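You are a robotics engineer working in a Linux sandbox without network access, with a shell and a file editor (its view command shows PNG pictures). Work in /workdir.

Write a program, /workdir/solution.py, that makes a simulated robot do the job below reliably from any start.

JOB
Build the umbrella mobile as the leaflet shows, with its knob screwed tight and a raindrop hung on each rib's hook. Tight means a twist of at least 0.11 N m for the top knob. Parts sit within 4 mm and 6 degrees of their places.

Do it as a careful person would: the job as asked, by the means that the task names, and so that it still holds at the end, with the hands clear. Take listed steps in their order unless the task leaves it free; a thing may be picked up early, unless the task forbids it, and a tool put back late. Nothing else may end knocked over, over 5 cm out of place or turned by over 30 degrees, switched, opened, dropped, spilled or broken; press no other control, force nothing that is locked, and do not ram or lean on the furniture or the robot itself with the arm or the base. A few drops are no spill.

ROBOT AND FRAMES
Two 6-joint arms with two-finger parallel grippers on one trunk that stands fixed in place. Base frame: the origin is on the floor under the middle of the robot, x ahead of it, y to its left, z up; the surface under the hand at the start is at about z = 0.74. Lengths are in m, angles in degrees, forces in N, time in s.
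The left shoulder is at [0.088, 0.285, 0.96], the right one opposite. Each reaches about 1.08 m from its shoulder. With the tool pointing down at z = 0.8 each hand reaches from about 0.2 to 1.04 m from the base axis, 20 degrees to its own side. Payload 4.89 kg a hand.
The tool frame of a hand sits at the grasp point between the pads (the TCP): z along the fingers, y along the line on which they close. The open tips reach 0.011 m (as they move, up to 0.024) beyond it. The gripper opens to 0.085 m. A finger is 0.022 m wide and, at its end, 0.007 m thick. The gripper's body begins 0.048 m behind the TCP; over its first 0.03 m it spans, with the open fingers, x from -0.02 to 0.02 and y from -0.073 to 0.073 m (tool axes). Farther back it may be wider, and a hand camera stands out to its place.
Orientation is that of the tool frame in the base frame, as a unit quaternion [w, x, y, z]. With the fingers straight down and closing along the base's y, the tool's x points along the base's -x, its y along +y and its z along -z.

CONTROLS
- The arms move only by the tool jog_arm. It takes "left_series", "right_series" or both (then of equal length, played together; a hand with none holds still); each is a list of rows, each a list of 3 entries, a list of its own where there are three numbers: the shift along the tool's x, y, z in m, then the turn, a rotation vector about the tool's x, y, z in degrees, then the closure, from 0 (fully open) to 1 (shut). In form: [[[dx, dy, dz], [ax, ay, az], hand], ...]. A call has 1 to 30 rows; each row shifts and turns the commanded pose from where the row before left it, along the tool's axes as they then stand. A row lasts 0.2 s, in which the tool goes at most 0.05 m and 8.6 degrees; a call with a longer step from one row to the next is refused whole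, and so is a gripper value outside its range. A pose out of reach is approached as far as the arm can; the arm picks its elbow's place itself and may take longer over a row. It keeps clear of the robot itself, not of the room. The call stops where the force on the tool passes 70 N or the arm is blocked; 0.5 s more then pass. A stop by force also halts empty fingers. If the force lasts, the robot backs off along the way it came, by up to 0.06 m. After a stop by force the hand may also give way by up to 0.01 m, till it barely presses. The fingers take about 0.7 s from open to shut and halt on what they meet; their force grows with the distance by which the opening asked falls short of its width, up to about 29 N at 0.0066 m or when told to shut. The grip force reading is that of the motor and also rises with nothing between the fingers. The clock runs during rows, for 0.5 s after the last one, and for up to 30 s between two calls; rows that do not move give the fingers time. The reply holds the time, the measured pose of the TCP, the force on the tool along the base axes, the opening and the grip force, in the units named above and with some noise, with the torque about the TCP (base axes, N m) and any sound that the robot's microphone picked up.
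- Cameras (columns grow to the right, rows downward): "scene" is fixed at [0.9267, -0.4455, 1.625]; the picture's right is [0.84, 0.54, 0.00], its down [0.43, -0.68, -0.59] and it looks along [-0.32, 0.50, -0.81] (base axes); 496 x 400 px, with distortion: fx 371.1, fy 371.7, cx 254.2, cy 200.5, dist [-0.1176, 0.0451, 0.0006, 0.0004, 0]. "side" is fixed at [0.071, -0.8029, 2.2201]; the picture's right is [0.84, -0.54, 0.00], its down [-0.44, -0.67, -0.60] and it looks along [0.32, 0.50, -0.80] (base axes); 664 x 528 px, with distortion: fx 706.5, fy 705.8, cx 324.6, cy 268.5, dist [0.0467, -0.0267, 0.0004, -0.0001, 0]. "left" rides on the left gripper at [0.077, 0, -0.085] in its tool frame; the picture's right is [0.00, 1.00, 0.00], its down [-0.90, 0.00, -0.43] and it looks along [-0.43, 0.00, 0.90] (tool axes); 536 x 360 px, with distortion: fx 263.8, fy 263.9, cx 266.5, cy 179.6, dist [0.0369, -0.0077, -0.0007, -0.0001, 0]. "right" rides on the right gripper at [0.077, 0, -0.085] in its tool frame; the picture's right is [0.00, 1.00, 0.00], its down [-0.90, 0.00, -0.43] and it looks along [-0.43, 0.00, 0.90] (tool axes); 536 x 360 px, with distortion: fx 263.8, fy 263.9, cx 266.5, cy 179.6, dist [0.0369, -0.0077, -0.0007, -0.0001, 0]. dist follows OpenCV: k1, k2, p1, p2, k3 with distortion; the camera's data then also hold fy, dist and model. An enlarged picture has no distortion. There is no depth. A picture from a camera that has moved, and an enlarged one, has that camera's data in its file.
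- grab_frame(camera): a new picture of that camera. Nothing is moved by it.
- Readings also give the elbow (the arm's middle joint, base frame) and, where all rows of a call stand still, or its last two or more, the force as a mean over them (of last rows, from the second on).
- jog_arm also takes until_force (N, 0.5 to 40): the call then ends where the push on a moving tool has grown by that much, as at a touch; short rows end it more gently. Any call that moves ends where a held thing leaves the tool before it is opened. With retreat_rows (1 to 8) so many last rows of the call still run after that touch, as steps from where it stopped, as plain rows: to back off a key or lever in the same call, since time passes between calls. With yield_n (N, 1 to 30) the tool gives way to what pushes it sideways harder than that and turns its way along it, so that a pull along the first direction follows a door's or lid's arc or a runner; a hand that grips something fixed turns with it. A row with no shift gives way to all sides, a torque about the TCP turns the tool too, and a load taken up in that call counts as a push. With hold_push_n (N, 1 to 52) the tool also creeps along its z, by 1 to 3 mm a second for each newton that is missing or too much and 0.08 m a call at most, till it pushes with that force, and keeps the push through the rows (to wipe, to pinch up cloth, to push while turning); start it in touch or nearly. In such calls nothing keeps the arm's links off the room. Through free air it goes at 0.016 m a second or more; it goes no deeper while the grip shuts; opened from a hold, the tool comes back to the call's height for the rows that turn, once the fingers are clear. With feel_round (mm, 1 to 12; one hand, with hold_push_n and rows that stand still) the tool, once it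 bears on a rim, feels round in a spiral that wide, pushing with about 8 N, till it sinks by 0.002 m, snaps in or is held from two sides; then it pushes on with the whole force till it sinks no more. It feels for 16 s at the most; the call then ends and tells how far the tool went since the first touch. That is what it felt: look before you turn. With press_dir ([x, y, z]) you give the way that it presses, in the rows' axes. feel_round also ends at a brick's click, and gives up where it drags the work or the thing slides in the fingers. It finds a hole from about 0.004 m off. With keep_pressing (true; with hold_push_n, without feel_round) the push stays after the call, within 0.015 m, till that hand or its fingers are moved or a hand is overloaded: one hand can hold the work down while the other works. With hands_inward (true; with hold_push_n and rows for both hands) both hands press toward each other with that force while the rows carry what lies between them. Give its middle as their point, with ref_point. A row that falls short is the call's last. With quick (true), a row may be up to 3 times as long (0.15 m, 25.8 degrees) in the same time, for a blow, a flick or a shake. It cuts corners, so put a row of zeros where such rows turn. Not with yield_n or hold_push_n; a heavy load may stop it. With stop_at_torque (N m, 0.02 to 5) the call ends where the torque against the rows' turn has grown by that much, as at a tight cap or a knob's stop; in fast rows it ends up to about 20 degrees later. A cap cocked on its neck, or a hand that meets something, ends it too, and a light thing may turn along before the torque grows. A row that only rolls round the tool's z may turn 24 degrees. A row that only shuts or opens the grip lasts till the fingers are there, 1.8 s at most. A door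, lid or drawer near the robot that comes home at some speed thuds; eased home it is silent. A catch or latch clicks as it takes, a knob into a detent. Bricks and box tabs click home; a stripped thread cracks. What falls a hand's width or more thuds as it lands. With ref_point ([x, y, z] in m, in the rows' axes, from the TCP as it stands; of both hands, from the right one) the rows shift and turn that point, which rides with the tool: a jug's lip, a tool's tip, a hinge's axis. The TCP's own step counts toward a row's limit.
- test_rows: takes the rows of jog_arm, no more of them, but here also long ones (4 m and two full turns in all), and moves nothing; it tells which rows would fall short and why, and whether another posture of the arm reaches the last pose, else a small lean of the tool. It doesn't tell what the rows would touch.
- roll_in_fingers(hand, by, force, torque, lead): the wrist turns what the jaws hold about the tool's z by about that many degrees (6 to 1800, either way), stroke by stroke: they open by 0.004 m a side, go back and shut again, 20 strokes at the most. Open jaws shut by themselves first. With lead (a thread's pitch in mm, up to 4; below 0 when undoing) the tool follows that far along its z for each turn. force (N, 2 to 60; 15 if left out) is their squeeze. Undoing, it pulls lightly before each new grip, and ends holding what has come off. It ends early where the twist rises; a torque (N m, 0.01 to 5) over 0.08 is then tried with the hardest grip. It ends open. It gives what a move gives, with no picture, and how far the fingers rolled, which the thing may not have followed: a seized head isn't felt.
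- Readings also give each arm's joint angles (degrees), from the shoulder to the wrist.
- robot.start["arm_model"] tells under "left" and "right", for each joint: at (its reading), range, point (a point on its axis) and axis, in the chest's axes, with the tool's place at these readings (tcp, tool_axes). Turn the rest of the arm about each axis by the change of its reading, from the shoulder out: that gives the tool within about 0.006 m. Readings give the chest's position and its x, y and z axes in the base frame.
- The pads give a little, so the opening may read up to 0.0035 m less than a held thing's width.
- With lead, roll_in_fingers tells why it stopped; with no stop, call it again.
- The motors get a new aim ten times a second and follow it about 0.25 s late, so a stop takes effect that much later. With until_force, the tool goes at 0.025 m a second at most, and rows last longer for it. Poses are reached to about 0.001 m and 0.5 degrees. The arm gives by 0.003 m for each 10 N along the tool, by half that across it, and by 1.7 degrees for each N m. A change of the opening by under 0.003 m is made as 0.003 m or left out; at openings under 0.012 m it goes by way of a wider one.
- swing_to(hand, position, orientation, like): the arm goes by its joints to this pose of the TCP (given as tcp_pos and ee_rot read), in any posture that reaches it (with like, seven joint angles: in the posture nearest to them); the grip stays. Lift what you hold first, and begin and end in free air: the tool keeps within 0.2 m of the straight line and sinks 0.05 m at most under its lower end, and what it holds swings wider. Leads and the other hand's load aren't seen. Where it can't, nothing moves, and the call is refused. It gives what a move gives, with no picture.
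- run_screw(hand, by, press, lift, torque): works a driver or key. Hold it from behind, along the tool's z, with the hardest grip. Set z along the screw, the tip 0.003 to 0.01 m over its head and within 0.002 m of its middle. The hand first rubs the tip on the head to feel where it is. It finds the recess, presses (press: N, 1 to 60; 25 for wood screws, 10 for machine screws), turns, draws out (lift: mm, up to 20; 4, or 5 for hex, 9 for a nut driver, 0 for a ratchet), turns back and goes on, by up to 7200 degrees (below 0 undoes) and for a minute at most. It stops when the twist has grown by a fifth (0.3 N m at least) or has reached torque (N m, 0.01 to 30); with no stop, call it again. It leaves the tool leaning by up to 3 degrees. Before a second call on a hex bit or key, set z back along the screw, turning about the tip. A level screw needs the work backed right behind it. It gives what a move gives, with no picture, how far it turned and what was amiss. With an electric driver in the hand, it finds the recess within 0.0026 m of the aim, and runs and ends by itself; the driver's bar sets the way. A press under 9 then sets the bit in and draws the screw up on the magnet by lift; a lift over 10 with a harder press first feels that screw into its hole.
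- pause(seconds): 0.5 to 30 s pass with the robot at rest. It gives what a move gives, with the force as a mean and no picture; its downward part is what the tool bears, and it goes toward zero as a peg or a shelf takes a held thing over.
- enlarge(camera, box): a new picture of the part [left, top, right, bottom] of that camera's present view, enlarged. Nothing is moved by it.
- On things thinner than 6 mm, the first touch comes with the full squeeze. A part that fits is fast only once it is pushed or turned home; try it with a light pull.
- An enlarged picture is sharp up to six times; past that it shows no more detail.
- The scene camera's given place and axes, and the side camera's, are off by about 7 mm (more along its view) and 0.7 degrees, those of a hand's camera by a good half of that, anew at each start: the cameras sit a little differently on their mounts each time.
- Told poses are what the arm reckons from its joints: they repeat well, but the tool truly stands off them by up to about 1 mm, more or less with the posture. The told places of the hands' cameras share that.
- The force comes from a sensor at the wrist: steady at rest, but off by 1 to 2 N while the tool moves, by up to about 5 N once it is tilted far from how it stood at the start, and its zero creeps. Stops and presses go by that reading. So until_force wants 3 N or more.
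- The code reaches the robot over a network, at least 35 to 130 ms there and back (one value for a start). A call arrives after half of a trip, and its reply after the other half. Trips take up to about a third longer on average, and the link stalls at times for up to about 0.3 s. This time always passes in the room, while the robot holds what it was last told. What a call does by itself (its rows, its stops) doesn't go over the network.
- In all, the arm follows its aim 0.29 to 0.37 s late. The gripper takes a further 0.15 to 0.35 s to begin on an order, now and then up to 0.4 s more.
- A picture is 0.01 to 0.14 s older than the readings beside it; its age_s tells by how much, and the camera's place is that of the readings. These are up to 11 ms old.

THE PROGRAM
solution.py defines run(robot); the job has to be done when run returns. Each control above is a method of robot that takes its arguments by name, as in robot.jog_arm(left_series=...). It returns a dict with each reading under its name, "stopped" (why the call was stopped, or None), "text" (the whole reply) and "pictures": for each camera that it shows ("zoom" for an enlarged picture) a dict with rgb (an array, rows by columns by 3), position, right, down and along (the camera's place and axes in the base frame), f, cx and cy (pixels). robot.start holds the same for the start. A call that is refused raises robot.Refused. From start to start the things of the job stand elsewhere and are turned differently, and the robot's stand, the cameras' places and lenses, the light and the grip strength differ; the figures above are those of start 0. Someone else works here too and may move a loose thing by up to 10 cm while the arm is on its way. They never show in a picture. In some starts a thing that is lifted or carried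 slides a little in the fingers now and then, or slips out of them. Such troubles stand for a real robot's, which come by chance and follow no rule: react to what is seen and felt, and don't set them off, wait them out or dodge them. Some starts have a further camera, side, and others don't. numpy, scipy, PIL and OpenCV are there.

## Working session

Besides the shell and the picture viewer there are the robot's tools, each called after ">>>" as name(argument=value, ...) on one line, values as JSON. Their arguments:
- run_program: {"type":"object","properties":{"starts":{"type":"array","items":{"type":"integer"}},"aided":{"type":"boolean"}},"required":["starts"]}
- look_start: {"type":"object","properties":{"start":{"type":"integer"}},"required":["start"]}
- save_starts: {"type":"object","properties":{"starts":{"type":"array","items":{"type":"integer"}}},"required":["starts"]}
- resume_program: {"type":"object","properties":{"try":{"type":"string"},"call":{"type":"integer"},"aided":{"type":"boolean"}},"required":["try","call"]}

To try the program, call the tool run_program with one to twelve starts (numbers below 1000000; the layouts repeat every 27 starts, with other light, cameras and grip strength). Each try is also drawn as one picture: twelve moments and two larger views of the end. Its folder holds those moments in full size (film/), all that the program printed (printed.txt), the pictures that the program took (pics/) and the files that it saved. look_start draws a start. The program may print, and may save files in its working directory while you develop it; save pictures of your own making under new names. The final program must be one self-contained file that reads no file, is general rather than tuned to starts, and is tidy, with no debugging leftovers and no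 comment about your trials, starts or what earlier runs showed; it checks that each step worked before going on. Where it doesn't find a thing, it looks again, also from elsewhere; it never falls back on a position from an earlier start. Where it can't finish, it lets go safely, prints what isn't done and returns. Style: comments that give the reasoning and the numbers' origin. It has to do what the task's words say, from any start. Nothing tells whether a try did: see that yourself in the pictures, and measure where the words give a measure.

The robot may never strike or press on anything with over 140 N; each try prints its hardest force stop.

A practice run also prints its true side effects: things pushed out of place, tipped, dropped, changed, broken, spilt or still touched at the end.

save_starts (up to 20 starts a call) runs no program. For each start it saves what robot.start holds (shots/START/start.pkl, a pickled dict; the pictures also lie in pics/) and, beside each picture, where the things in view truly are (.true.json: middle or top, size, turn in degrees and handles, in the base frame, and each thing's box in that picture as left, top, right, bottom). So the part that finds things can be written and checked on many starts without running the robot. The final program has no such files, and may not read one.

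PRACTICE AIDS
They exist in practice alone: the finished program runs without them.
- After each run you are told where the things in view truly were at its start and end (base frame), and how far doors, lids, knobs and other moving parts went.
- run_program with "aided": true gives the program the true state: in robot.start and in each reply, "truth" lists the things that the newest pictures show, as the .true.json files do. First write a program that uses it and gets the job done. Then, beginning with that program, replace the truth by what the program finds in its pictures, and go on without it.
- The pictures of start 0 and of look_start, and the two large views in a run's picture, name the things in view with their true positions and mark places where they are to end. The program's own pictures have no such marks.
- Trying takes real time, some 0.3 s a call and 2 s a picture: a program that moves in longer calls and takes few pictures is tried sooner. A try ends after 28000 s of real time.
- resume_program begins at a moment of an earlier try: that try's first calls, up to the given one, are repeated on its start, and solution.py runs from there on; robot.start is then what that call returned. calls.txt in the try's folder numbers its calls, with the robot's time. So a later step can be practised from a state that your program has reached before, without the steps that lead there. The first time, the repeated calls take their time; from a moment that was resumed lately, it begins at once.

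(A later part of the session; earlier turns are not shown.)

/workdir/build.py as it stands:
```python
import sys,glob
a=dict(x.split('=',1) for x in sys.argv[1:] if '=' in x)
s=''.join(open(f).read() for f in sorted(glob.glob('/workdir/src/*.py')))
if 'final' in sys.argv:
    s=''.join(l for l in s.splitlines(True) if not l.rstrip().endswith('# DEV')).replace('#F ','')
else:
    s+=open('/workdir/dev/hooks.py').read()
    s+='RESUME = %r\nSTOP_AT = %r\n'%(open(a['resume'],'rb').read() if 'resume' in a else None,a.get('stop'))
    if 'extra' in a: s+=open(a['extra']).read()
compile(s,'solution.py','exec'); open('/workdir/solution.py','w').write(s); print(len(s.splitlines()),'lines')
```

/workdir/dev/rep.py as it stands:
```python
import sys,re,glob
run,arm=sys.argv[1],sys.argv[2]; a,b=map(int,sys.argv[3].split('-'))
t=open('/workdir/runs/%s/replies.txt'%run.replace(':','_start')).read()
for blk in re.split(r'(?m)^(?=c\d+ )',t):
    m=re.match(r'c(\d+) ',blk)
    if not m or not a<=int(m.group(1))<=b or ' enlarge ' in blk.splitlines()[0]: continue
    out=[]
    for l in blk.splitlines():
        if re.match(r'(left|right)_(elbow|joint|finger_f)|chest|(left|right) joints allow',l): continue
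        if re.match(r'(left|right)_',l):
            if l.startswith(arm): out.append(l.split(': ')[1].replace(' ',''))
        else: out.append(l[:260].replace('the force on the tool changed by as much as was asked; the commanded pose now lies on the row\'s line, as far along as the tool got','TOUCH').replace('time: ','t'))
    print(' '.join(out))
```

```bash
cd /workdir && sed -n 261,480p src/60_job.py; cat dev/hooks.py dev/chaos.py dev/mk.sh
```

```text
        cost, T, grip, width = min(options, key=lambda option: option[0])
        log("pass", part, len(options), cost, width, as_nudge(grip), giver.roll(T), taker.roll(T @ held @ grip))  # DEV
        taker.set_fingers(opening_for(width), now=False)
        self.park(taker)
        giver.travel(T, self.high)
        pose = giver.pose @ held
        taker.travel(pose @ grip @ at(z=-90), self.high)
        taker.exit = [-0.09 * (pose @ grip)[:3, 2]]
        taker.trim(pose @ grip @ at(z=-50))
        if taker.feel(pose @ grip, 4) or not self.take(taker, part, pose, width, (4, 1, 3, 3, 6, 3)):
            raise Trouble(f"the other hand missed the {part}")
        giver.load = None
        giver.set_fingers(giver.width + 10)
        giver.move(giver.aim @ at(z=-90), stride=15)
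        taker.exit = None
        self.park(giver)

    def put_down(self, arm):
        """Lays what the hand holds on the emptiest piece of the table, to be sought and gripped anew."""
        furniture = self.furniture()[::20, :2]
        spots = [(x, y * arm.side) for x in np.arange(0.4, 0.6, 0.03) for y in np.arange(-0.05, 0.35, 0.03)]
        spot = max(spots, key=lambda spot: min(np.linalg.norm(furniture - spot, axis=1).min(), 0.12) + 0.1 * spot[0])
        self.park(self.other(arm))
        length = carry(arm.load.pose, arm.load.kind.solid)[:, 2].max()
        goal = upright([*spot, self.table + max(length, 0.025)], 0) @ DOWN
        arm.travel(raised(goal, 45), self.high)
        arm.feel(raised(goal, -10), 4)
        arm.let_go("lost")
        arm.set_fingers(min(arm.width + 30, 85))
        arm.withdraw(self.high)

    # -- Building it in ---------------------------------------------------------

    def seat(self, arm, part, site):
        """Lowers the part by feel till it is home. Where it meets the rim, it tries round about."""
        kind, goal = part.kind, site @ inv(part.pose)
        # The openings are bevelled and about 1.7 mm wider than what goes in, so steps of 1.1 mm find them.
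        ring = [(x, y, 0, 0, 0, 0) for x, y in ((1.1, 0), (-1.1, 0), (0, 1.1), (0, -1.1))]
        tries = [np.zeros(6)] + ring
        if self.attempt:
            tries += [(0, 0, 0, 0, 0, a) for a in (8, -8, 16, -16, 23, -23, 30) if kind in (MAST, HUB)]
            tries += [(x, y, 0, 0, 0, 0) for x, y in ngon(8, 2.2)]
        # The knob comes to rest on the first turn of the thread, about 5 mm short of its seat.
        home, height = 7 if kind is KNOB else min(kind.depth, 18) / 3, kind.depth + 18
        for offset in tries:
            aim = site @ nudge(offset) @ inv(part.pose)
            arm.trim(raised(aim, height), place(part.pose))
            for force in (6, 12):
                touched = arm.feel(at_height(arm.aim, goal[2, 3] - 9 * MM), force)
                short = (arm.pose[2, 3] - goal[2, 3]) / MM
                log("felt", part, force, offset, touched, as_nudge(inv(goal) @ arm.pose)[:3] * (1, 1, -1), arm.force)  # DEV
                if not 2.2 < short < kind.depth / 2 or kind is KNOB:
                    break
            if not touched or short > kind.depth + 5:
                break
            if short < home:
                return
            height = min(short + 8, kind.depth + 3)
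            arm.move(raised(arm.aim, height - short))
        raise Trouble(f"the {part} did not go home")

    def insert(self, arm, part):
        kind, grip = part.kind, inv(part.pose)
        site = self.best_site(arm, part, grip)[1]
        if part.frame == "top" and kind is not HUB:
            self.sight_top(arm)
            arm.move(at_height(self.where["top"] @ site @ grip, self.high))
        else:
            arm.travel(raised(self.where["base"] @ site @ grip, kind.depth + 36), self.high)
            self.follow(arm, "base")
        site = self.where[part.frame] @ site
        self.seat(arm, part, site)
        # The knob stays in the fingers for turning if they are in line with its axis.
        if kind is not KNOB or np.any(np.abs(as_nudge(inv(DOWN) @ grip)[:2]) > 2) or grip[2, 2] > -0.997:
            arm.let_go("placed")
            arm.set_fingers(kind.width + 10)
            arm.withdraw(self.high)

    def hang(self, arm, part):
        """Threads the drop's hole over the hook's lip from outside, and sets it down on the hook."""
        grip = inv(part.pose)
        site = self.best_site(arm, part, grip)[1]
        rib = self.site(part) @ inv(ON_HOOK)
        out = rib[:3, 0] * 22 * MM
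        # Lifted by 7 mm, the hole clears the lip by 3 mm or more all round.
        arm.travel(shift(*out) @ raised(self.where["top"] @ site @ grip, 75), self.high)
        arm.feel(raised(arm.aim, -68), 4, 5)
        views = [hand.look(carry(rib, RIB.solid)) for hand in self.arms]
        new, shares = refit(views, RIB.models, rib, (2, 2, 2, 0.5, 2, 3))
        log("rib", as_nudge(inv(rib) @ new), shares.ravel())  # DEV
        if shares.max() < 0.25:
            self.moved(arm, "base")
        goal = shift(*place(new @ at(103.5, 0, -21)) - place(rib @ at(103.5, 0, -21))) @ self.where["top"] @ site @ grip
        arm.trim(shift(*out) @ raised(goal, 7))
        arm.exit = [1.3 * out]
        if arm.feel(raised(goal, 7), 3):
            raise Trouble(f"the {part} did not pass over its hook")
        arm.exit = None
        arm.move(raised(goal, 0.8), stride=3)
        arm.let_go("placed")
        arm.set_fingers(10)
        arm.withdraw(self.high)

    def tighten(self, arm, knob):
        """Screws the knob down till the twist is reached, then sets the mast straight again."""
        if arm.load:
            arm.let_go("placed")
        else:
            self.watch(self.other(arm))
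            arm.set_fingers(opening_for(KNOB.width), now=False)
            arm.travel(at_height(upright(place(self.site(knob)), 0) @ DOWN @ at(-77), self.high), self.high)
            self.sight_top(arm)
            goal = min((self.site(knob) @ at(z=4) @ grip for grip in KNOB.grips if grip[2, 2] < -0.999), key=lambda T: abs(arm.roll(T)))
            arm.move(at_height(goal, self.high))
            arm.trim(raised(goal, 35))
            if arm.feel(goal, 5):
                raise Trouble("the fingers met something over the knob")
        # The thread's pitch is 1 mm, and a call makes about three turns of the six that are needed.
        for _ in range(5):
            reply = self.robot.roll_in_fingers(hand=arm.name, by=1800, force=20, torque=TIGHT, lead=1.0)
            arm.read(reply)
            arm.aim, arm.closure = arm.pose, 1 - arm.width / 85
            log("rolled", reply["text"][-100:], (arm.pose[2, 3] - self.site(knob)[2, 3]) / MM)  # DEV
            if reply["stopped"]:
                break
        if "torque asked for" not in (reply["stopped"] or ""):
            knob.state = "lost"
            raise Trouble(f"the knob has not come tight ({reply['stopped'] or 'it keeps turning'})")
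        # Tightening turns the mast through the play of its socket. Turning it back takes next to no
        # twist; the move ends at under half of the knob's, so that the knob cannot come loose.
        for again in (True, True, False):
            self.sight_top(arm)
            off = np.abs(as_nudge(inv(self.where["base"]) @ self.where["top"])[3:])
            if not again or np.all(off < (0.4, 0.4, 1.2)):
                break
            back = self.where["base"] @ inv(self.where["top"])
            arm.set_fingers(0)
            arm.jog(arm.line(arm.aim, back @ arm.aim, 0.5), stop_at_torque=0.4 * TIGHT)
            arm.set_fingers(opening_for(KNOB.width))
        arm.withdraw(self.high)

    def mount(self, part):
        """Takes a part from whatever state it is in to being built in and seen there."""
        if part.state == "lost":
            self.locate(part)
            if part.state == "built" and part.kind is KNOB:
                part.state = "placed"
        if part.state == "stored":
            self.pick(part)
        elif part.state == "loose":
            self.gather(part)
        arm = self.right if part.holder == "tray" else self.left
        if part.state == "held":
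            for _ in range(4):
                arm = self.left if self.left.load else self.right
                grip = inv(part.pose)
                self.inspect(arm, part, self.where[part.frame] @ self.best_site(arm, part, grip)[1] @ grip)
                if workable(part.kind, inv(part.pose)) and self.best_site(arm, part, inv(part.pose))[0] < 100:
                    break
                self.hand_over(arm, part)
            else:
                raise Trouble(f"the {part} is still not held the right way up")
            self.hang(arm, part) if part.kind is DROP else self.insert(arm, part)
        if part.state != "built":
            self.watch(self.other(arm))
            if part.kind is KNOB:
                self.tighten(arm, part)
            self.confirm(arm, part)

    def persist(self, step, *parts):
        """Runs a step, and after any trouble backs both hands off and runs it again."""
        for self.attempt in range(TRIES):
            try:
                for arm in self.arms:
                    arm.withdraw(self.high)
                return step(*parts)
            except (Trouble, self.robot.Refused) as trouble:
                print(f"Trouble: {trouble}.")
                log("TROUBLE", trouble)  # DEV
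        raise Trouble(f"{TRIES} tries at one step have failed")

    def build(self):
        if not self.where:  # DEV
            self.persist(self.survey)  # DEV
        #F self.persist(self.survey)
        for part in self.parts:
            if part.state == "built": continue  # DEV
            checkpoint(self, part)  # DEV
            self.persist(self.mount, part)
        # What the knob does not clamp could have been knocked since, so it is looked at once more.
        for part in self.built(DROP) + self.built(DUCK) + self.built(SPLASH):
            part.state = "placed"
            checkpoint(self, part)  # DEV
            self.persist(self.mount, part)

    def finish(self):
        """Lays down whatever is still held and takes both hands away."""
        for arm in self.arms:
            if arm.load:
                self.put_down(arm)
        for arm in self.arms:
            self.park(arm)


def run(robot):
    job = Job(robot)
    restore(job)  # DEV
    for step in (job.build, lambda: job.persist(job.finish)):
        try:
            step()
        except Trouble as trouble:
            print(f"Giving up: {trouble}.")
    missing = [str(part) for part in job.parts if part.state != "built"]
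    print("Not built in: " + ", ".join(missing) if missing else "The mobile is built and its knob is tight.")


# ---- dev hooks ----
import json, pickle, traceback, time
from PIL import Image
np.set_printoptions(precision=2, suppress=True, linewidth=200)
_S = dict(n=0, calls=0, t=0.0, job=None, part=None)
def P(T): return '[%.4f %.4f %.4f yaw %.2f]' % (*place(T), yaw_of(T))
def log(*a):
    s = ' '.join('%.3g' % x if isinstance(x, (float, np.floating)) else str(x).replace('\n', '') for x in a)
    with open('log.txt', 'a') as f: f.write('c%d p%d t%.0f %s\n' % (_S['calls'], _S['n'], _S['t'], s))
class _Robot:
    def __init__(s, r):
        s._r = r; s.start = r.start; s.Refused = r.Refused
        if RESUME:
            s.start = dict(pictures={k: dict(f=1, cx=1, cy=1, rgb=np.zeros((2, 2, 3))) for k in ('left', 'right')})
            for k in ('left', 'right'): s.start.update({k + '_ee_rot': [0, 0, 1, 0], k + '_tcp_pos': [0, 0, 0], k + '_force': [0, 0, 0], k + '_grip_width': 0})
    def __getattr__(s, name):
        f = getattr(s._r, name)
        def call(**k):
            r = f(**k); _S['calls'] += 1; _S['t'] = r.get('time', _S['t']); _S['last'] = r
            with open('replies.txt', 'a') as o: o.write('c%d %s %s\n%s\n' % (_S['calls'], name, {a: b for a, b in k.items() if 'series' not in a}, r['text']))
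            if r.get('stopped') and 'until_force' not in k: log('STOPPED', name, r['stopped'])
            if 'heard' in r['text']: log('HEARD', r['text'][r['text'].index('heard'):][:60])
            return r
        return call
def _plain(o): return {k: v for k, v in vars(o).items() if k not in ('robot', 'left', 'right', 'arms', 'parts', 'load', 'rng')}
def _state(job):
    return dict(job=_plain(job), left=_plain(job.left), right=_plain(job.right), S={k: _S[k] for k in ('n', 'calls', 't')},
                parts=[(p.state, p.pose, p.play) for p in job.parts], part=job.parts.index(_S['part']) if _S['part'] else None,
                loads=[job.parts.index(a.load) if a.load else None for a in job.arms])
_look = Arm.look
def look(self, *a, **k):
    v = _look(self, *a, **k); pic = _S['last']['pictures']['zoom']; _S['n'] += 1
    name = 'q%03d' % _S['n']
    Image.fromarray(np.asarray(pic['rgb']).astype(np.uint8)).save(name + '.png')
    d = _state(_S['job']); d.update(pic={k: x for k, x in pic.items() if k != 'rgb'}, pose=v.pose, arm=self.name, truth=_S['last'].get('truth'),
                                    by=[f.name for f in traceback.extract_stack() if f.name[0] != '<'][-2])
    pickle.dump(d, open(name + '.pkl', 'wb'))
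    return v
Arm.look = look
def checkpoint(job, part):
    _S['part'] = part
    pickle.dump(_state(job), open('state_%d.pkl' % _S['calls'], 'wb')); log('== checkpoint', part, part.state)
    if str(part) == STOP_AT: raise SystemExit
def _load(job, d):
    vars(job).update(d['job']); vars(job.left).update(d['left']); vars(job.right).update(d['right'])
    for p, (state, pose, play) in zip(job.parts, d['parts']): p.state, p.pose, p.play = state, pose, play
    for a, i in zip(job.arms, d['loads']): a.load = None if i is None else job.parts[i]
def restore(job):
    _S['job'] = job
    if RESUME:
        d = pickle.loads(RESUME); _load(job, d); _S.update(d['S'])
_run = run
def run(robot):
    try: _run(_Robot(robot))
    except SystemExit: pass
    except Exception: log('CRASH', traceback.format_exc()); traceback.print_exc()
    log('END cpu', time.process_time())
# ---- dev only: opens the fingers during a carry, to practise recovery ----
_C = dict(rng=None, left={}, done=set())
CH_KINDS = globals().get('CH_KINDS', None)
_jog = Arm.jog
def jog(self, poses, **options):
    part = self.load
    if _C['rng'] is None: _C['rng'] = np.random.default_rng(int(self.f * 1e4) + CH_SEED)
    if part is None or options or part in _C['done'] or (CH_KINDS and part.kind.name not in CH_KINDS) or len(poses) < 4:
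        return _jog(self, poses, **options)
    r = _C['rng']
    if part not in _C['left']:
        _C['left'][part] = int(r.integers(5, 12)) if r.random() < 0.7 else int(r.integers(12, 36))
        if r.random() > CH_P.get(part.kind.name, 1): _C['done'].add(part); return _jog(self, poses, **options)
    k = _C['left'][part]
    if k > len(poses):
        _C['left'][part] -= len(poses); return _jog(self, poses, **options)
    _C['done'].add(part)
    _jog(self, poses[:k]); self.load = None
    self.set_fingers(min(self.width + 8, 85)); self.set_fingers(0); self.load = part
    log('CHAOS', part, place(self.pose) * 1000)
    raise Trouble(f"the {self.let_go('lost')} has been dropped on purpose")
Arm.jog = jog
_persist = Job.persist
def persist(self, step, *parts):
    import builtins
    global print
    print = lambda *a: None if 'on purpose' in a[0] else builtins.print(*a)
    return _persist(self, step, *parts)
Job.persist = persist
#!/bin/bash
# dev/mk.sh SEED 'dict of probabilities' [build args]
cd /workdir; (echo "CH_SEED=$1; CH_P=$2"; cat dev/chaos.py) > /tmp/chaos.py; shift 2; python3 build.py extra=/tmp/chaos.py "$@"
```

```bash
cd /workdir && grep -v "guess" runs/020_start59/log.txt | cut -c1-200 | head -60; echo; tail -60 runs/020_start59/replies.txt | cut -c1-600
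```

```text
c5 p1 t7 find tray 0.7 [[0.91]] [0.7741 -0.2849 0.7548 yaw -107.80]
c7 p2 t10 find rack 0.7 [[0.86]] [0.6401 0.2681 0.7428 yaw -84.90]
c9 p3 t13 find base 0.7 [[0.89]] [0.5612 -0.0428 0.7574 yaw 10.36]
c24 p9 t44 TROUBLE the base was not where it had been
c27 p10 t48 find tray 0.7 [[0.91]] [0.7741 -0.2849 0.7548 yaw -107.79]
c29 p11 t52 find rack 0.7 [[0.86]] [0.6401 0.2680 0.7430 yaw -84.89]
c31 p12 t55 find base 0.7 [[0.93]] [0.5735 -0.1011 0.7568 yaw 10.05]
c32 p12 t60 TROUBLE the left hand stopped on its way (it fell short)
c34 p13 t61 find tray 0.7 [[0.85]] [0.7738 -0.2845 0.7546 yaw -107.73]
c35 p13 t65 TROUBLE the left hand stopped on its way (it fell short)
c36 p14 t65 find tray 0.7 [[0.91]] [0.7738 -0.2850 0.7549 yaw -107.79]
c38 p15 t67 find rack 0.7 [[0.86]] [0.6401 0.2681 0.7429 yaw -84.92]
c40 p16 t70 find base 0.7 [[0.91]] [0.5733 -0.1012 0.7573 yaw 10.08]
c41 p16 t74 TROUBLE the left hand stopped on its way (it fell short)
c43 p17 t76 find tray 0.7 [[0.85]] [0.7740 -0.2845 0.7547 yaw -107.73]
c44 p17 t79 TROUBLE the left hand stopped on its way (it fell short)
c45 p18 t79 find tray 0.7 [[0.9]] [0.7738 -0.2848 0.7547 yaw -107.77]
c47 p19 t82 find rack 0.7 [[0.86]] [0.6401 0.2682 0.7427 yaw -84.91]
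c49 p20 t85 find base 0.7 [[0.93]] [0.5734 -0.1011 0.7568 yaw 10.02]
c50 p20 t89 TROUBLE the left hand stopped on its way (it fell short)
c52 p21 t90 find tray 0.7 [[0.85]] [0.7738 -0.2842 0.7545 yaw -107.72]
c53 p21 t94 TROUBLE the left hand stopped on its way (it fell short)
c54 p22 t94 find tray 0.7 [[0.9]] [0.7739 -0.2850 0.7548 yaw -107.80]
c56 p23 t96 find rack 0.7 [[0.86]] [0.6399 0.2680 0.7428 yaw -84.93]
c58 p24 t99 find base 0.7 [[0.93]] [0.5735 -0.1012 0.7570 yaw 9.97]
c59 p24 t104 TROUBLE the left hand stopped on its way (it fell short)
c61 p24 t109 TROUBLE the left hand stopped on its way (it fell short)
c63 p24 t115 END cpu 11

left_joint angles: [-20.1, -22.1, 0.0, 114.4, 94.0, 91.5, -20.5]
left_elbow: [-0.088, 0.3581, 1.3541]
right_tcp_pos: [0.5905, -0.1998, 1.1369]
right_ee_rot: [-0.046, -0.001, 0.999, -0.001]
right_force: [0.1, -0.2, -0.1]
right_mean force: [0.08, -0.26, 0.01]
right_wrist_torque: [0.03, 0.02, -0.02]
right_grip_width: 0.0851
right_finger_force: 0.2
right_joint angles: [8.8, 12.0, 0.0, 76.3, 83.1, 89.3, 8.7]
right_elbow: [0.1469, -0.4, 1.3759]
left joints allow a turn about the tool's z of: [150.0, -190.0]
chest position: [0.0001, -0.0001, 0.9599]
chest axes: [[1.0, 0.0, 0.0], [0.0, 1.0, 0.0], [0.0, 0.0, 1.0]]
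c62 jog_arm {}
time: 111.4
left_tcp_pos: [0.4205, 0.42, 1.0746]
left_ee_rot: [0.002, -0.001, 1.0, 0.0]
left_force: [0.0, 0.1, 0.6]
left_mean force: [0.15, 0.04, 0.23]
left_wrist_torque: [-0.03, -0.01, 0.01]
left_grip_width: 0.0603
left_finger_force: 0.1
left_joint angles: [-21.8, -21.6, 0.0, 117.2, 95.9, 90.0, -21.7]
left_elbow: [-0.0821, 0.355, 1.3551]
right_tcp_pos: [0.5905, -0.1999, 1.1369]
right_ee_rot: [-0.046, -0.001, 0.999, -0.001]
right_force: [0.0, 0.0, 0.0]
right_mean force: [0.09, -0.14, -0.01]
right_wrist_torque: [0.01, -0.01, -0.02]
right_grip_width: 0.0851
right_finger_force: 0.1
right_joint angles: [8.7, 12.0, 0.0, 76.3, 83.1, 89.3, 8.7]
right_elbow: [0.1469, -0.4, 1.3759]
left joints allow a turn about the tool's z of: [150.0, -190.0]
chest position: [0.0001, -0.0001, 0.9599]
chest axes: [[1.0, 0.0, 0.0], [0.0, 1.0, 0.0], [0.0, 0.0, 1.0]]
c63 jog_arm {}
time: 114.9
left_tcp_pos: [0.4204, 0.42, 1.0746]
left_ee_rot: [0.002, -0.001, 1.0, 0.0]
left_force: [0.3, 0.0, 0.1]
left_mean force: [0.16, -0.04, 0.08]
left_wrist_torque: [-0.01, 0.03, 0.0]
left_grip_width: 0.0603
left_finger_force: 0.0
left_joint angles: [-21.8, -21.6, 0.0, 117.2, 95.9, 90.0, -21.7]
left_elbow: [-0.0829, 0.355, 1.355]
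right_tcp_pos: [0.4206, -0.4193, 1.0744]
right_ee_rot: [0.0, -0.001, 1.0, 0.0]
right_force: [0.0, 0.3, 0.1]
right_mean force: [-0.23, -0.34, -0.07]
right_wrist_torque: [-0.03, -0.01, 0.01]
right_grip_width: 0.0851
right_finger_force: 0.1
right_joint angles: [-21.7, -21.5, 0.0, 117.2, 95.8, 90.0, -21.9]
right_elbow: [-0.0821, -0.356, 1.3558]
right joints allow a turn about the tool's z of: [190.0, -150.0]
chest position: [0.0001, -0.0001, 0.9599]
chest axes: [[1.0, 0.0, 0.0], [0.0, 1.0, 0.0], [0.0, 0.0, 1.0]]
```

```bash
cd /workdir && grep -v "guess" runs/020_start61/log.txt | cut -c1-200 | tail -70
```

```text
c296 p78 t732 felt splash 2 6 [0. 0. 0. 0. 0. 0.] True [-0.88 -0.38 -0.04] [ 0.  -0.2  2.4]
c300 p79 t738 confirm splash 2 left [0.64 0.43] [[0.89]] 0.636
c300 p79 t738 == checkpoint mast stored
c302 p80 t742 follow tray [-0.21 -2.65  0.38  0.    0.   -0.61] [[0.58]]
c305 p80 t748 gripped mast 9.9 10 [-0.2 -0.3  1.1]
c309 p80 t755 CHAOS mast [ 753.17 -169.45 1007.67]
c309 p80 t755 TROUBLE the mast has been dropped on purpose
c314 p81 t766 find base 0.7 [[0.82]] [0.6703 -0.0050 0.7618 yaw 178.54]
c316 p82 t770 find rack 0.7 [[0.8]] [0.6646 0.2684 0.7482 yaw -116.58]
c319 p83 t779 find tray 0.7 [[0.98]] [0.6901 -0.2512 0.7592 yaw -77.79]
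c325 p86 t791 locate mast [ 0.75 -0.17  0.77] 0.696 [ 754.32 -169.49  748.43    0.09   -0.41 -155.64]
c331 p89 t808 closer mast [ 0.75 -0.17  0.84] 0.627 [ 754.57 -169.46  746.39    0.04   -0.24 -153.24]
c331 p89 t808 gather mast 566 0.0965 10 [  0.     0.   158.   173.87  46.59   0.  ] True
c334 p89 t824 reached True -1.22 [-0.4  0.2  1.2]
c336 p89 t827 gripped mast 10.4 10 [ 0.9 -0.4  0.9]
c342 p91 t838 inspect mast [  2.89   7.45 132.4  156.55  85.22  -2.8 ] [0.01 0.   0.46 0.1  0.   0.24]
c342 p91 t838 pass mast 180 6.72 16 [-15.34   8.86 101.37  27.25 101.7  -21.14] 84.1 102
c348 p91 t862 gripped mast 0 16 [-0.3  0.   0.6]
c349 p91 t864 TROUBLE the other hand missed the mast
c354 p93 t877 inspect mast [-58.95   6.76 118.81 145.5   73.11  34.78] [0.12 0.03 0.01 0.88 0.3  0.35]
c356 p94 t888 follow base [ 0.64 -0.13 -0.05  0.    0.    0.05] [[0.35]]
c359 p94 t894 felt mast 6 [0. 0. 0. 0. 0. 0.] True [ 3.43 -0.82  7.32] [0.2 1.2 2.3]
c360 p94 t896 felt mast 12 [0. 0. 0. 0. 0. 0.] True [ 3.02 -0.72  7.22] [0.1 0.9 3.6]
c363 p94 t901 felt mast 6 (1.1, 0, 0, 0, 0, 0) True [4.78 0.31 6.61] [0.3 1.1 2.2]
c364 p94 t902 felt mast 12 (1.1, 0, 0, 0, 0, 0) True [4.03 0.47 6.81] [0.5 0.8 2.9]
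c368 p94 t908 felt mast 6 (-1.1, 0, 0, 0, 0, 0) True [ 3.45 -0.89  6.74] [0.1 1.1 2.4]
c369 p94 t910 felt mast 12 (-1.1, 0, 0, 0, 0, 0) True [ 2.55 -0.8   6.79] [0.5 0.8 3.4]
c374 p94 t917 felt mast 6 (0, 1.1, 0, 0, 0, 0) True [ 5.4  -0.72  5.74] [0.  1.  2.2]
c375 p94 t919 felt mast 12 (0, 1.1, 0, 0, 0, 0) True [ 3.91 -0.5   5.8 ] [0.4 1.3 2.1]
c379 p94 t925 felt mast 6 (0, -1.1, 0, 0, 0, 0) True [ 2.73 -0.35  6.25] [0.1 1.3 2.4]
c380 p94 t926 felt mast 12 (0, -1.1, 0, 0, 0, 0) True [ 1.8  -0.48  6.31] [-0.1  0.6  3.7]
c384 p94 t932 felt mast 6 (0, 0, 0, 0, 0, 8) True [2.67 2.75 5.5 ] [0.3 1.  2.6]
c385 p94 t934 felt mast 12 (0, 0, 0, 0, 0, 8) True [1.86 3.14 5.52] [0.1 0.6 3.2]
c389 p95 t939 confirm mast left [4.77 1.92] [[0.36]] 1
c391 p96 t946 confirm mast right [1.28 0.83] [[0.01]] 1
c393 p97 t949 confirm mast right [ 2.95 11.86] [[0.37]] 1
c395 p98 t952 confirm mast right [0.15 0.67] [[0.01]] 1
c397 p99 t956 confirm mast right [3.17 0.15] [[0.03]] 1
c397 p99 t956 TROUBLE the mast does not show in its place
c400 p100 t964 find base 0.7 [[0.44]] [0.6704 -0.0050 0.7637 yaw 178.31]
c402 p101 t969 find rack 0.7 [[0.8]] [0.6646 0.2682 0.7481 yaw -116.57]
c405 p102 t977 find tray 0.7 [[0.28]] [0.7801 0.0242 0.7582 yaw -93.90]
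c407 p103 t980 find tray 0.5 [[0.1]] [0.7962 -0.0020 0.7619 yaw -85.87]
c409 p104 t985 find tray 0.9 [[0.08]] [0.8085 0.0152 0.7567 yaw -45.36]
c409 p104 t985 TROUBLE the tray is not to be seen
c412 p105 t994 find base 0.7 [[0.43]] [0.6701 -0.0050 0.7627 yaw 178.45]
c414 p106 t998 find rack 0.7 [[0.81]] [0.6649 0.2680 0.7483 yaw -116.58]
c417 p107 t1005 find tray 0.7 [[0.29]] [0.7800 0.0245 0.7581 yaw -94.03]
c419 p108 t1009 find tray 0.5 [[0.1]] [0.8057 -0.0024 0.7644 yaw -87.11]
c421 p109 t1013 find tray 0.9 [[0.08]] [0.8080 0.0147 0.7571 yaw -45.54]
c421 p109 t1013 TROUBLE the tray is not to be seen
c424 p110 t1022 find base 0.7 [[0.44]] [0.6701 -0.0052 0.7628 yaw 178.36]
c426 p111 t1026 find rack 0.7 [[0.81]] [0.6645 0.2680 0.7483 yaw -116.57]
c429 p112 t1034 find tray 0.7 [[0.29]] [0.7803 0.0243 0.7583 yaw -94.00]
c431 p113 t1037 find tray 0.5 [[0.07]] [0.8018 -0.0038 0.7613 yaw -92.87]
c433 p114 t1042 find tray 0.9 [[0.08]] [0.8083 0.0150 0.7567 yaw -45.72]
c433 p114 t1042 TROUBLE the tray is not to be seen
c436 p115 t1050 find base 0.7 [[0.43]] [0.6703 -0.0049 0.7628 yaw 178.31]
c438 p116 t1054 find rack 0.7 [[0.81]] [0.6646 0.2682 0.7483 yaw -116.54]
c441 p117 t1062 find tray 0.7 [[0.3]] [0.7798 0.0245 0.7580 yaw -94.05]
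c443 p118 t1066 find tray 0.5 [[0.09]] [0.7936 -0.0011 0.7609 yaw -88.01]
c445 p119 t1070 find tray 0.9 [[0.08]] [0.8080 0.0152 0.7576 yaw -45.50]
c445 p119 t1070 TROUBLE the tray is not to be seen
c448 p120 t1079 find base 0.7 [[0.44]] [0.6700 -0.0055 0.7623 yaw 178.22]
c450 p121 t1083 find rack 0.7 [[0.81]] [0.6646 0.2682 0.7482 yaw -116.58]
c453 p122 t1091 find tray 0.7 [[0.27]] [0.7805 0.0240 0.7587 yaw -93.99]
c455 p123 t1094 find tray 0.5 [[0.05]] [0.7954 -0.0022 0.7582 yaw -90.91]
c457 p124 t1099 find tray 0.9 [[0.08]] [0.8084 0.0149 0.7568 yaw -45.53]
c457 p124 t1099 TROUBLE the tray is not to be seen
c458 p124 t1103 END cpu 60.1
```

```bash
cd /workdir && awk '/^c32 /,/^c33 /' runs/020_start59/replies.txt | cut -c1-700; awk '/^c35 /,/^c36 /' runs/020_start59/replies.txt | cut -c1-700; ls -d /workdir/tr* /workdir/*/ | head -30
```

```text
c32 jog_arm {}
time: 59.6
left_tcp_pos: [0.5757, -0.0983, 1.0481]
left_ee_rot: [-0.001, 0.295, 0.955, -0.022]
left_force: [2.3, 8.8, 3.5]
left_wrist_torque: [-1.06, 0.23, 0.06]
left_grip_width: 0.0603
left_finger_force: 0.2
left_joint angles: [33.8, 31.8, 0.0, 62.9, 95.3, 87.6, -0.5]
left_elbow: [0.242, 0.29, 1.3211]
left hand out of reach, approached as far as the arm can: row 9 (row 9: the arm would meet the other arm; short by 0.008 m and 0.0 degrees)
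right_tcp_pos: [0.5897, -0.2031, 1.1349]
right_ee_rot: [-0.044, -0.004, 0.999, -0.002]
right_force: [-1.4, -10.6, -3.0]
right_wrist_torque: [0.51, -0.11, 0.06]
right_grip_width: 0.0829
right_finger_force: 0.0
right_joint angles: [8.5, 11.7, 0.0, 77.0, 83.6, 89.5, 8.0]
right_elbow: [0.1441, -0.4001, 1.376]
left joints allow a turn about the tool's z of: [170.0, -170.0]
chest position: [0.0001, -0.0001, 0.9599]
chest axes: [[1.0, 0.0, 0.0], [0.0, 1.0, 0.0], [0.0, 0.0, 1.0]]
c33 jog_arm {}
c35 jog_arm {}
time: 64.6
left_tcp_pos: [0.5902, 0.1934, 1.1561]
left_ee_rot: [-0.037, 0.004, 0.999, 0.02]
left_force: [-0.3, -0.3, 0.1]
left_mean force: [-0.24, 0.13, 0.22]
left_wrist_torque: [0.05, -0.05, 0.0]
left_grip_width: 0.0851
left_finger_force: 0.1
left_joint angles: [10.4, 12.4, 0.0, 73.2, 81.1, 91.5, 9.9]
left_elbow: [0.148, 0.3968, 1.3751]
right_tcp_pos: [0.5907, -0.1999, 1.1369]
right_ee_rot: [-0.046, -0.001, 0.999, -0.001]
right_force: [0.0, 0.0, 0.1]
right_mean force: [0.04, 0.09, 0.06]
right_wrist_torque: [0.0, -0.03, -0.01]
right_grip_width: 0.0851
right_finger_force: 0.1
right_joint angles: [8.7, 12.0, 0.0, 76.3, 83.1, 89.3, 8.7]
right_elbow: [0.1471, -0.3999, 1.376]
left joints allow a turn about the tool's z of: [180.0, -160.0]
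chest position: [0.0001, -0.0001, 0.9599]
chest axes: [[1.0, 0.0, 0.0], [0.0, 1.0, 0.0], [0.0, 0.0, 1.0]]
c36 enlarge {'camera': 'right', 'box': [0, 0, 536, 360]}
/workdir/dev/
/workdir/pics/
/workdir/runs/
/workdir/shots/
/workdir/src/
/workdir/start0/
/workdir/v/ls: cannot access '/workdir/tr*': No such file or directory
```

```bash
cd /workdir && cat dev/show.py; python3 dev/show.py 3 - 020:61 90-95 102 
```

```text
exec(open('/workdir/dev/tools.py').read())
if __name__=='__main__' and len(sys.argv)>3:
    cols,ov=int(sys.argv[1]),sys.argv[2]; ims=[]; run=None
    for a in sys.argv[3:]:
        if ':' in a: run=a; continue
        for n in (range(int(a.split('-')[0]),int(a.split('-')[1])+1) if '-' in a else [a]):
            v=q(run,n); it=[]; j=v.job
            if 'w' in ov: it+=[(j.where[k],b.outline) for k,b in BOARDS.items() if k in j.where]
            if 'h' in ov: it+=[(a.pose@a.load.pose,m) for a in j.arms if a.load for m in a.load.kind.models]
            if 's' in ov and v.part: it+=[(j.site(v.part),m) for m in v.part.kind.models]
            ims.append(overlay(v,it,float(os.environ.get('S',1))))
    tile(ims,cols)
```

View /workdir/v/a.png

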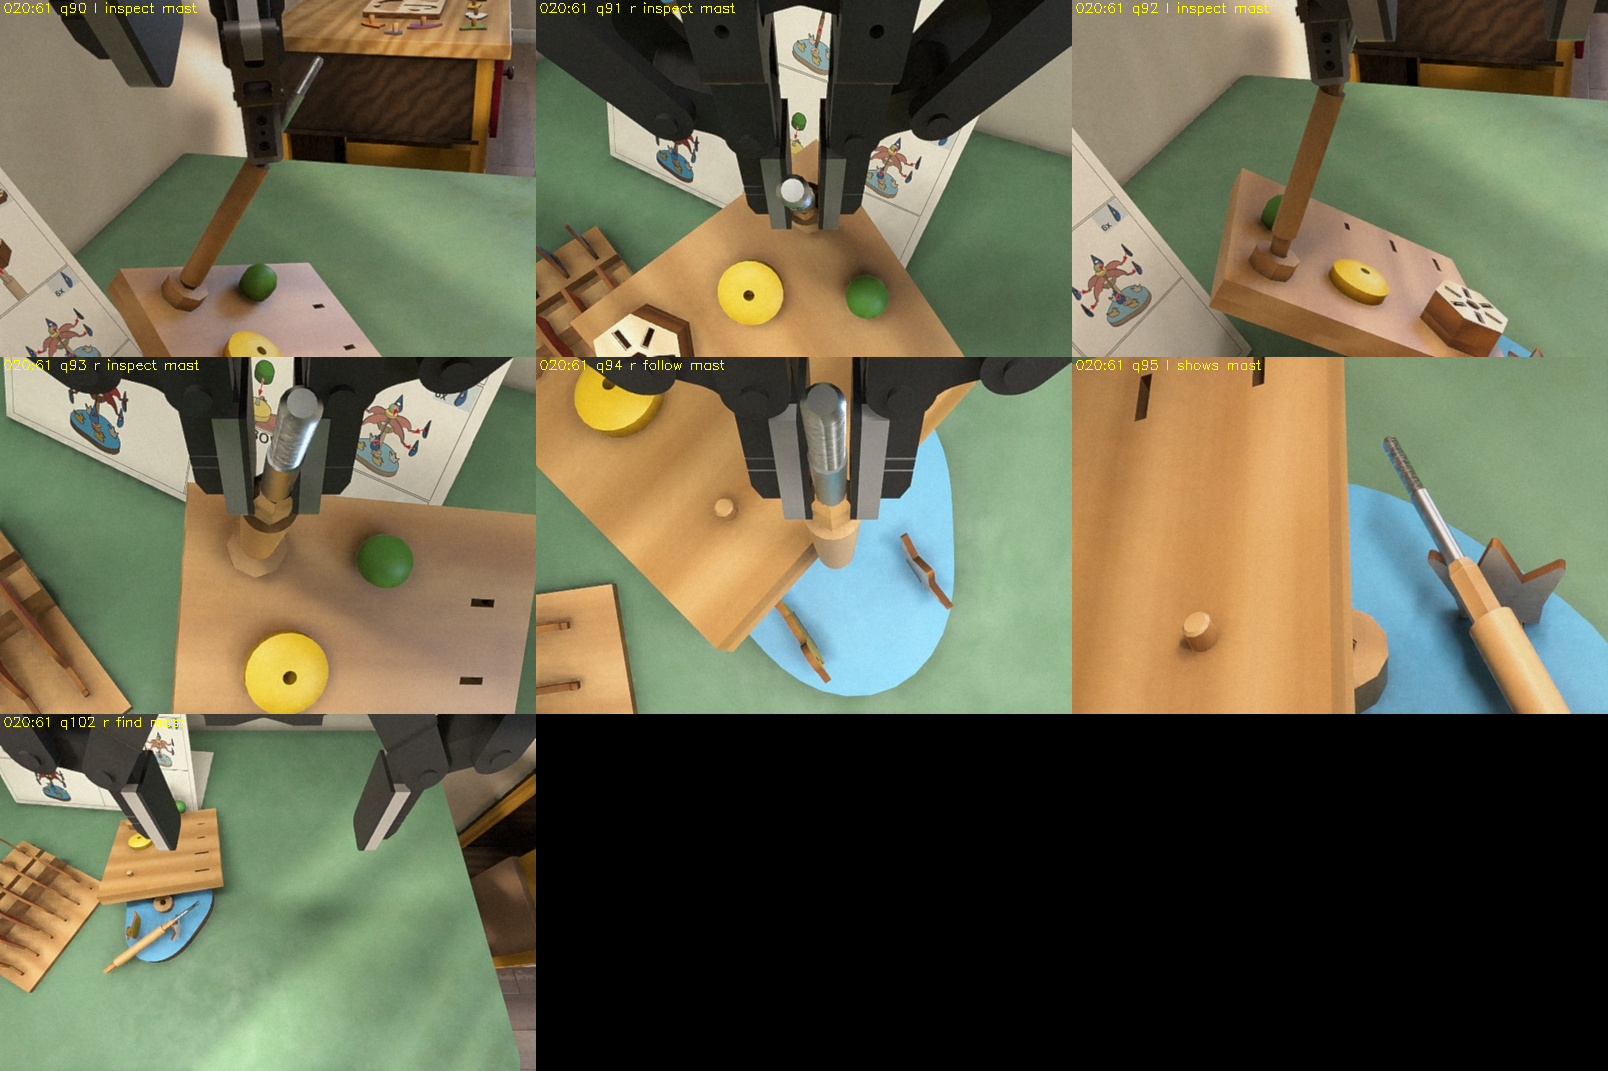

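```bash
cd /workdir && python3 dev/rep.py 020:61 right 302-341 | cut -c1-220
```

```text
c303 jog_arm {} t743.6 [0.7523,-0.1692,0.9502] [-0.001,-0.105,0.994,0.002] [-0.1,0.0,0.7] [-0.05,0.05,0.3] [0.01,-0.02,-0.01] 0.0267
c304 jog_arm {'until_force': 6} t746.5 [0.7523,-0.1694,0.9052] [0.0,-0.105,0.994,-0.003] [-0.4,0.3,0.6] [-0.03,-0.07,-0.01] 0.0267
c305 jog_arm {} t748.2 [0.7523,-0.1694,0.9052] [0.0,-0.105,0.994,-0.003] [-0.2,-0.3,1.1] [-0.3,0.12,0.8] [0.07,-0.04,-0.01] 0.0099
c306 jog_arm {} t750.3 [0.7523,-0.1695,0.94] [-0.001,-0.105,0.994,-0.003] [-0.6,0.0,-0.5] [-0.74,0.05,-0.4] [0.0,-0.11,-0.02] 0.0099
c307 jog_arm {} t751.5 [0.7526,-0.1691,1.0076] [-0.001,-0.105,0.994,-0.003] [0.0,0.3,-0.8] [-0.01,0.0,-0.01] 0.0099
c308 jog_arm {} t753.1 [0.7526,-0.1691,1.0075] [-0.001,-0.105,0.994,-0.003] [-0.5,0.0,-0.3] [-0.35,0.15,-0.37] [0.02,-0.07,-0.02] 0.0181
c309 jog_arm {} t754.7 [0.7526,-0.1691,1.0075] [-0.001,-0.105,0.994,-0.003] [-0.3,0.1,-0.3] [-0.35,0.13,-0.27] [0.01,-0.04,-0.02] 0.0
c310 jog_arm {} t756.7 [0.7527,-0.1691,1.0423] [-0.001,-0.105,0.994,-0.003] [-0.6,0.0,-0.2] [-0.57,0.05,0.02] [0.01,-0.1,-0.03] 0.0
c311 jog_arm {} t758.1 [0.7525,-0.1692,1.0745] [-0.001,-0.105,0.994,-0.003] [-0.4,0.2,-0.2] [-0.71,-0.01,0.28] [-0.02,-0.07,-0.02] 0.0
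c312 jog_arm {} t762.3 [0.4206,-0.4203,1.0742] [-0.003,-0.003,1.0,0.002] [-0.5,0.1,0.6] [-0.8,-0.32,0.18] [0.01,-0.08,-0.02] 0.0
c313 jog_arm {} t766.5 [0.4207,-0.4202,1.0743] [-0.003,-0.003,1.0,0.003] [-0.2,-0.2,0.1] [-0.45,0.03,0.21] [0.04,-0.04,-0.01] 0.0
c315 jog_arm {} t770.5 [0.4208,-0.4201,1.0742] [-0.003,-0.003,1.0,0.003] [-0.6,0.0,0.5] [-0.37,-0.01,0.37] [0.01,-0.1,-0.02] 0.0
c317 jog_arm {} t774.5 [0.4203,-0.4205,1.0743] [-0.003,-0.003,1.0,0.003] [0.2,0.2,0.3] [-0.25,0.1,0.43] [-0.03,0.02,-0.02] 0.0
c318 jog_arm {} t779.1 [0.5905,-0.2002,1.1367] [-0.048,-0.002,0.999,-0.002] [-0.6,-0.1,0.9] [-0.58,0.3,0.89] [0.02,-0.12,-0.01] 0.0848
c320 jog_arm {} t782.7 [0.6097,-0.0259,1.0838] [0.1,0.382,0.918,-0.043] [-0.8,-0.7,-0.2] [-0.47,-0.49,-0.04] [0.11,-0.13,0.03] 0.0848
c322 jog_arm {} t786.2 [0.7106,-0.1698,1.0521] [-0.091,-0.001,0.996,0.003] [-0.2,0.5,1.2] [-0.37,0.49,0.77] [-0.06,-0.06,0.01] 0.0848
c324 jog_arm {} t790.7 [0.7529,-0.3732,1.0837] [0.078,-0.702,0.704,0.076] [-0.2,1.1,-0.1] [-0.12,0.97,0.04] [-0.14,-0.05,-0.04] 0.0848
c326 jog_arm {} t799.4 [0.6786,-0.0402,1.0825] [0.094,0.497,0.861,-0.053] [-0.6,-0.9,-0.4] [-0.48,-0.52,-0.25] [0.12,-0.12,0.02] 0.0848
c328 jog_arm {} t803.3 [0.7306,-0.1684,1.0525] [-0.092,0.001,0.996,-0.002] [-0.6,0.0,0.9] [-0.17,0.19,0.95] [0.01,-0.11,0.0] 0.0848
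c330 jog_arm {} t807.8 [0.754,-0.3168,1.0836] [0.078,-0.703,0.703,0.078] [-0.1,1.3,-0.1] [0.0,0.88,-0.12] [-0.16,-0.01,-0.02] 0.0848
c332 jog_arm {} t814.8 [0.7529,-0.1683,1.154] [0.001,-0.477,0.879,-0.001] [-0.3,-0.2,0.2] [-0.44,-0.07,0.34] [0.04,-0.08,-0.02] 0.022
c333 jog_arm {} t817.2 [0.7539,-0.1688,0.9437] [0.001,-0.477,0.879,-0.001] [-0.4,0.0,0.6] [0.06,-0.22,0.0] [0.01,-0.07,-0.01] 0.022
c334 jog_arm {'until_force': 4} t824.0 [0.7538,-0.1688,0.9029] [0.001,-0.477,0.879,-0.001] [-0.4,0.2,1.2] [-0.01,-0.08,-0.02] 0.022 stopped in row 29 (right hand): TOUCH
c335 jog_arm {} t825.4 [0.7538,-0.1688,0.9029] [0.001,-0.477,0.879,-0.001] [-0.2,0.2,0.8] [-0.38,0.31,0.97] [-0.02,-0.04,-0.02] 0.022
c336 jog_arm {} t827.0 [0.7541,-0.169,0.903] [0.001,-0.475,0.88,-0.002] [0.9,-0.4,0.9] [0.36,-0.18,0.8] [-0.08,-0.12,0.07] 0.0104
c337 jog_arm {} t829.1 [0.7535,-0.1693,0.9382] [0.0,-0.476,0.879,-0.003] [-0.4,-0.1,-5.7] [-0.58,-0.55,-5.38] [-0.05,-0.23,0.05] 0.0099
c338 jog_arm {} t831.1 [0.7539,-0.1687,1.075] [-0.001,-0.475,0.88,-0.004] [-0.6,0.1,-7.0] [-0.67,0.23,-6.13] [-0.08,-0.25,-0.02] 0.0099
c339 jog_arm {} t835.3 [0.754,-0.1687,1.0748] [-0.001,-0.475,0.88,-0.004] [-0.6,0.2,-6.9] [-0.26,0.2,-6.92] [-0.12,-0.26,-0.03] 0.0099
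c340 jog_arm {} t838.3 [0.7467,0.0095,1.0743] [-0.003,-0.192,0.981,0.001] [-0.1,-0.4,-6.2] [-0.4,0.32,-6.07] [-0.11,-0.12,-0.03] 0.0104
```

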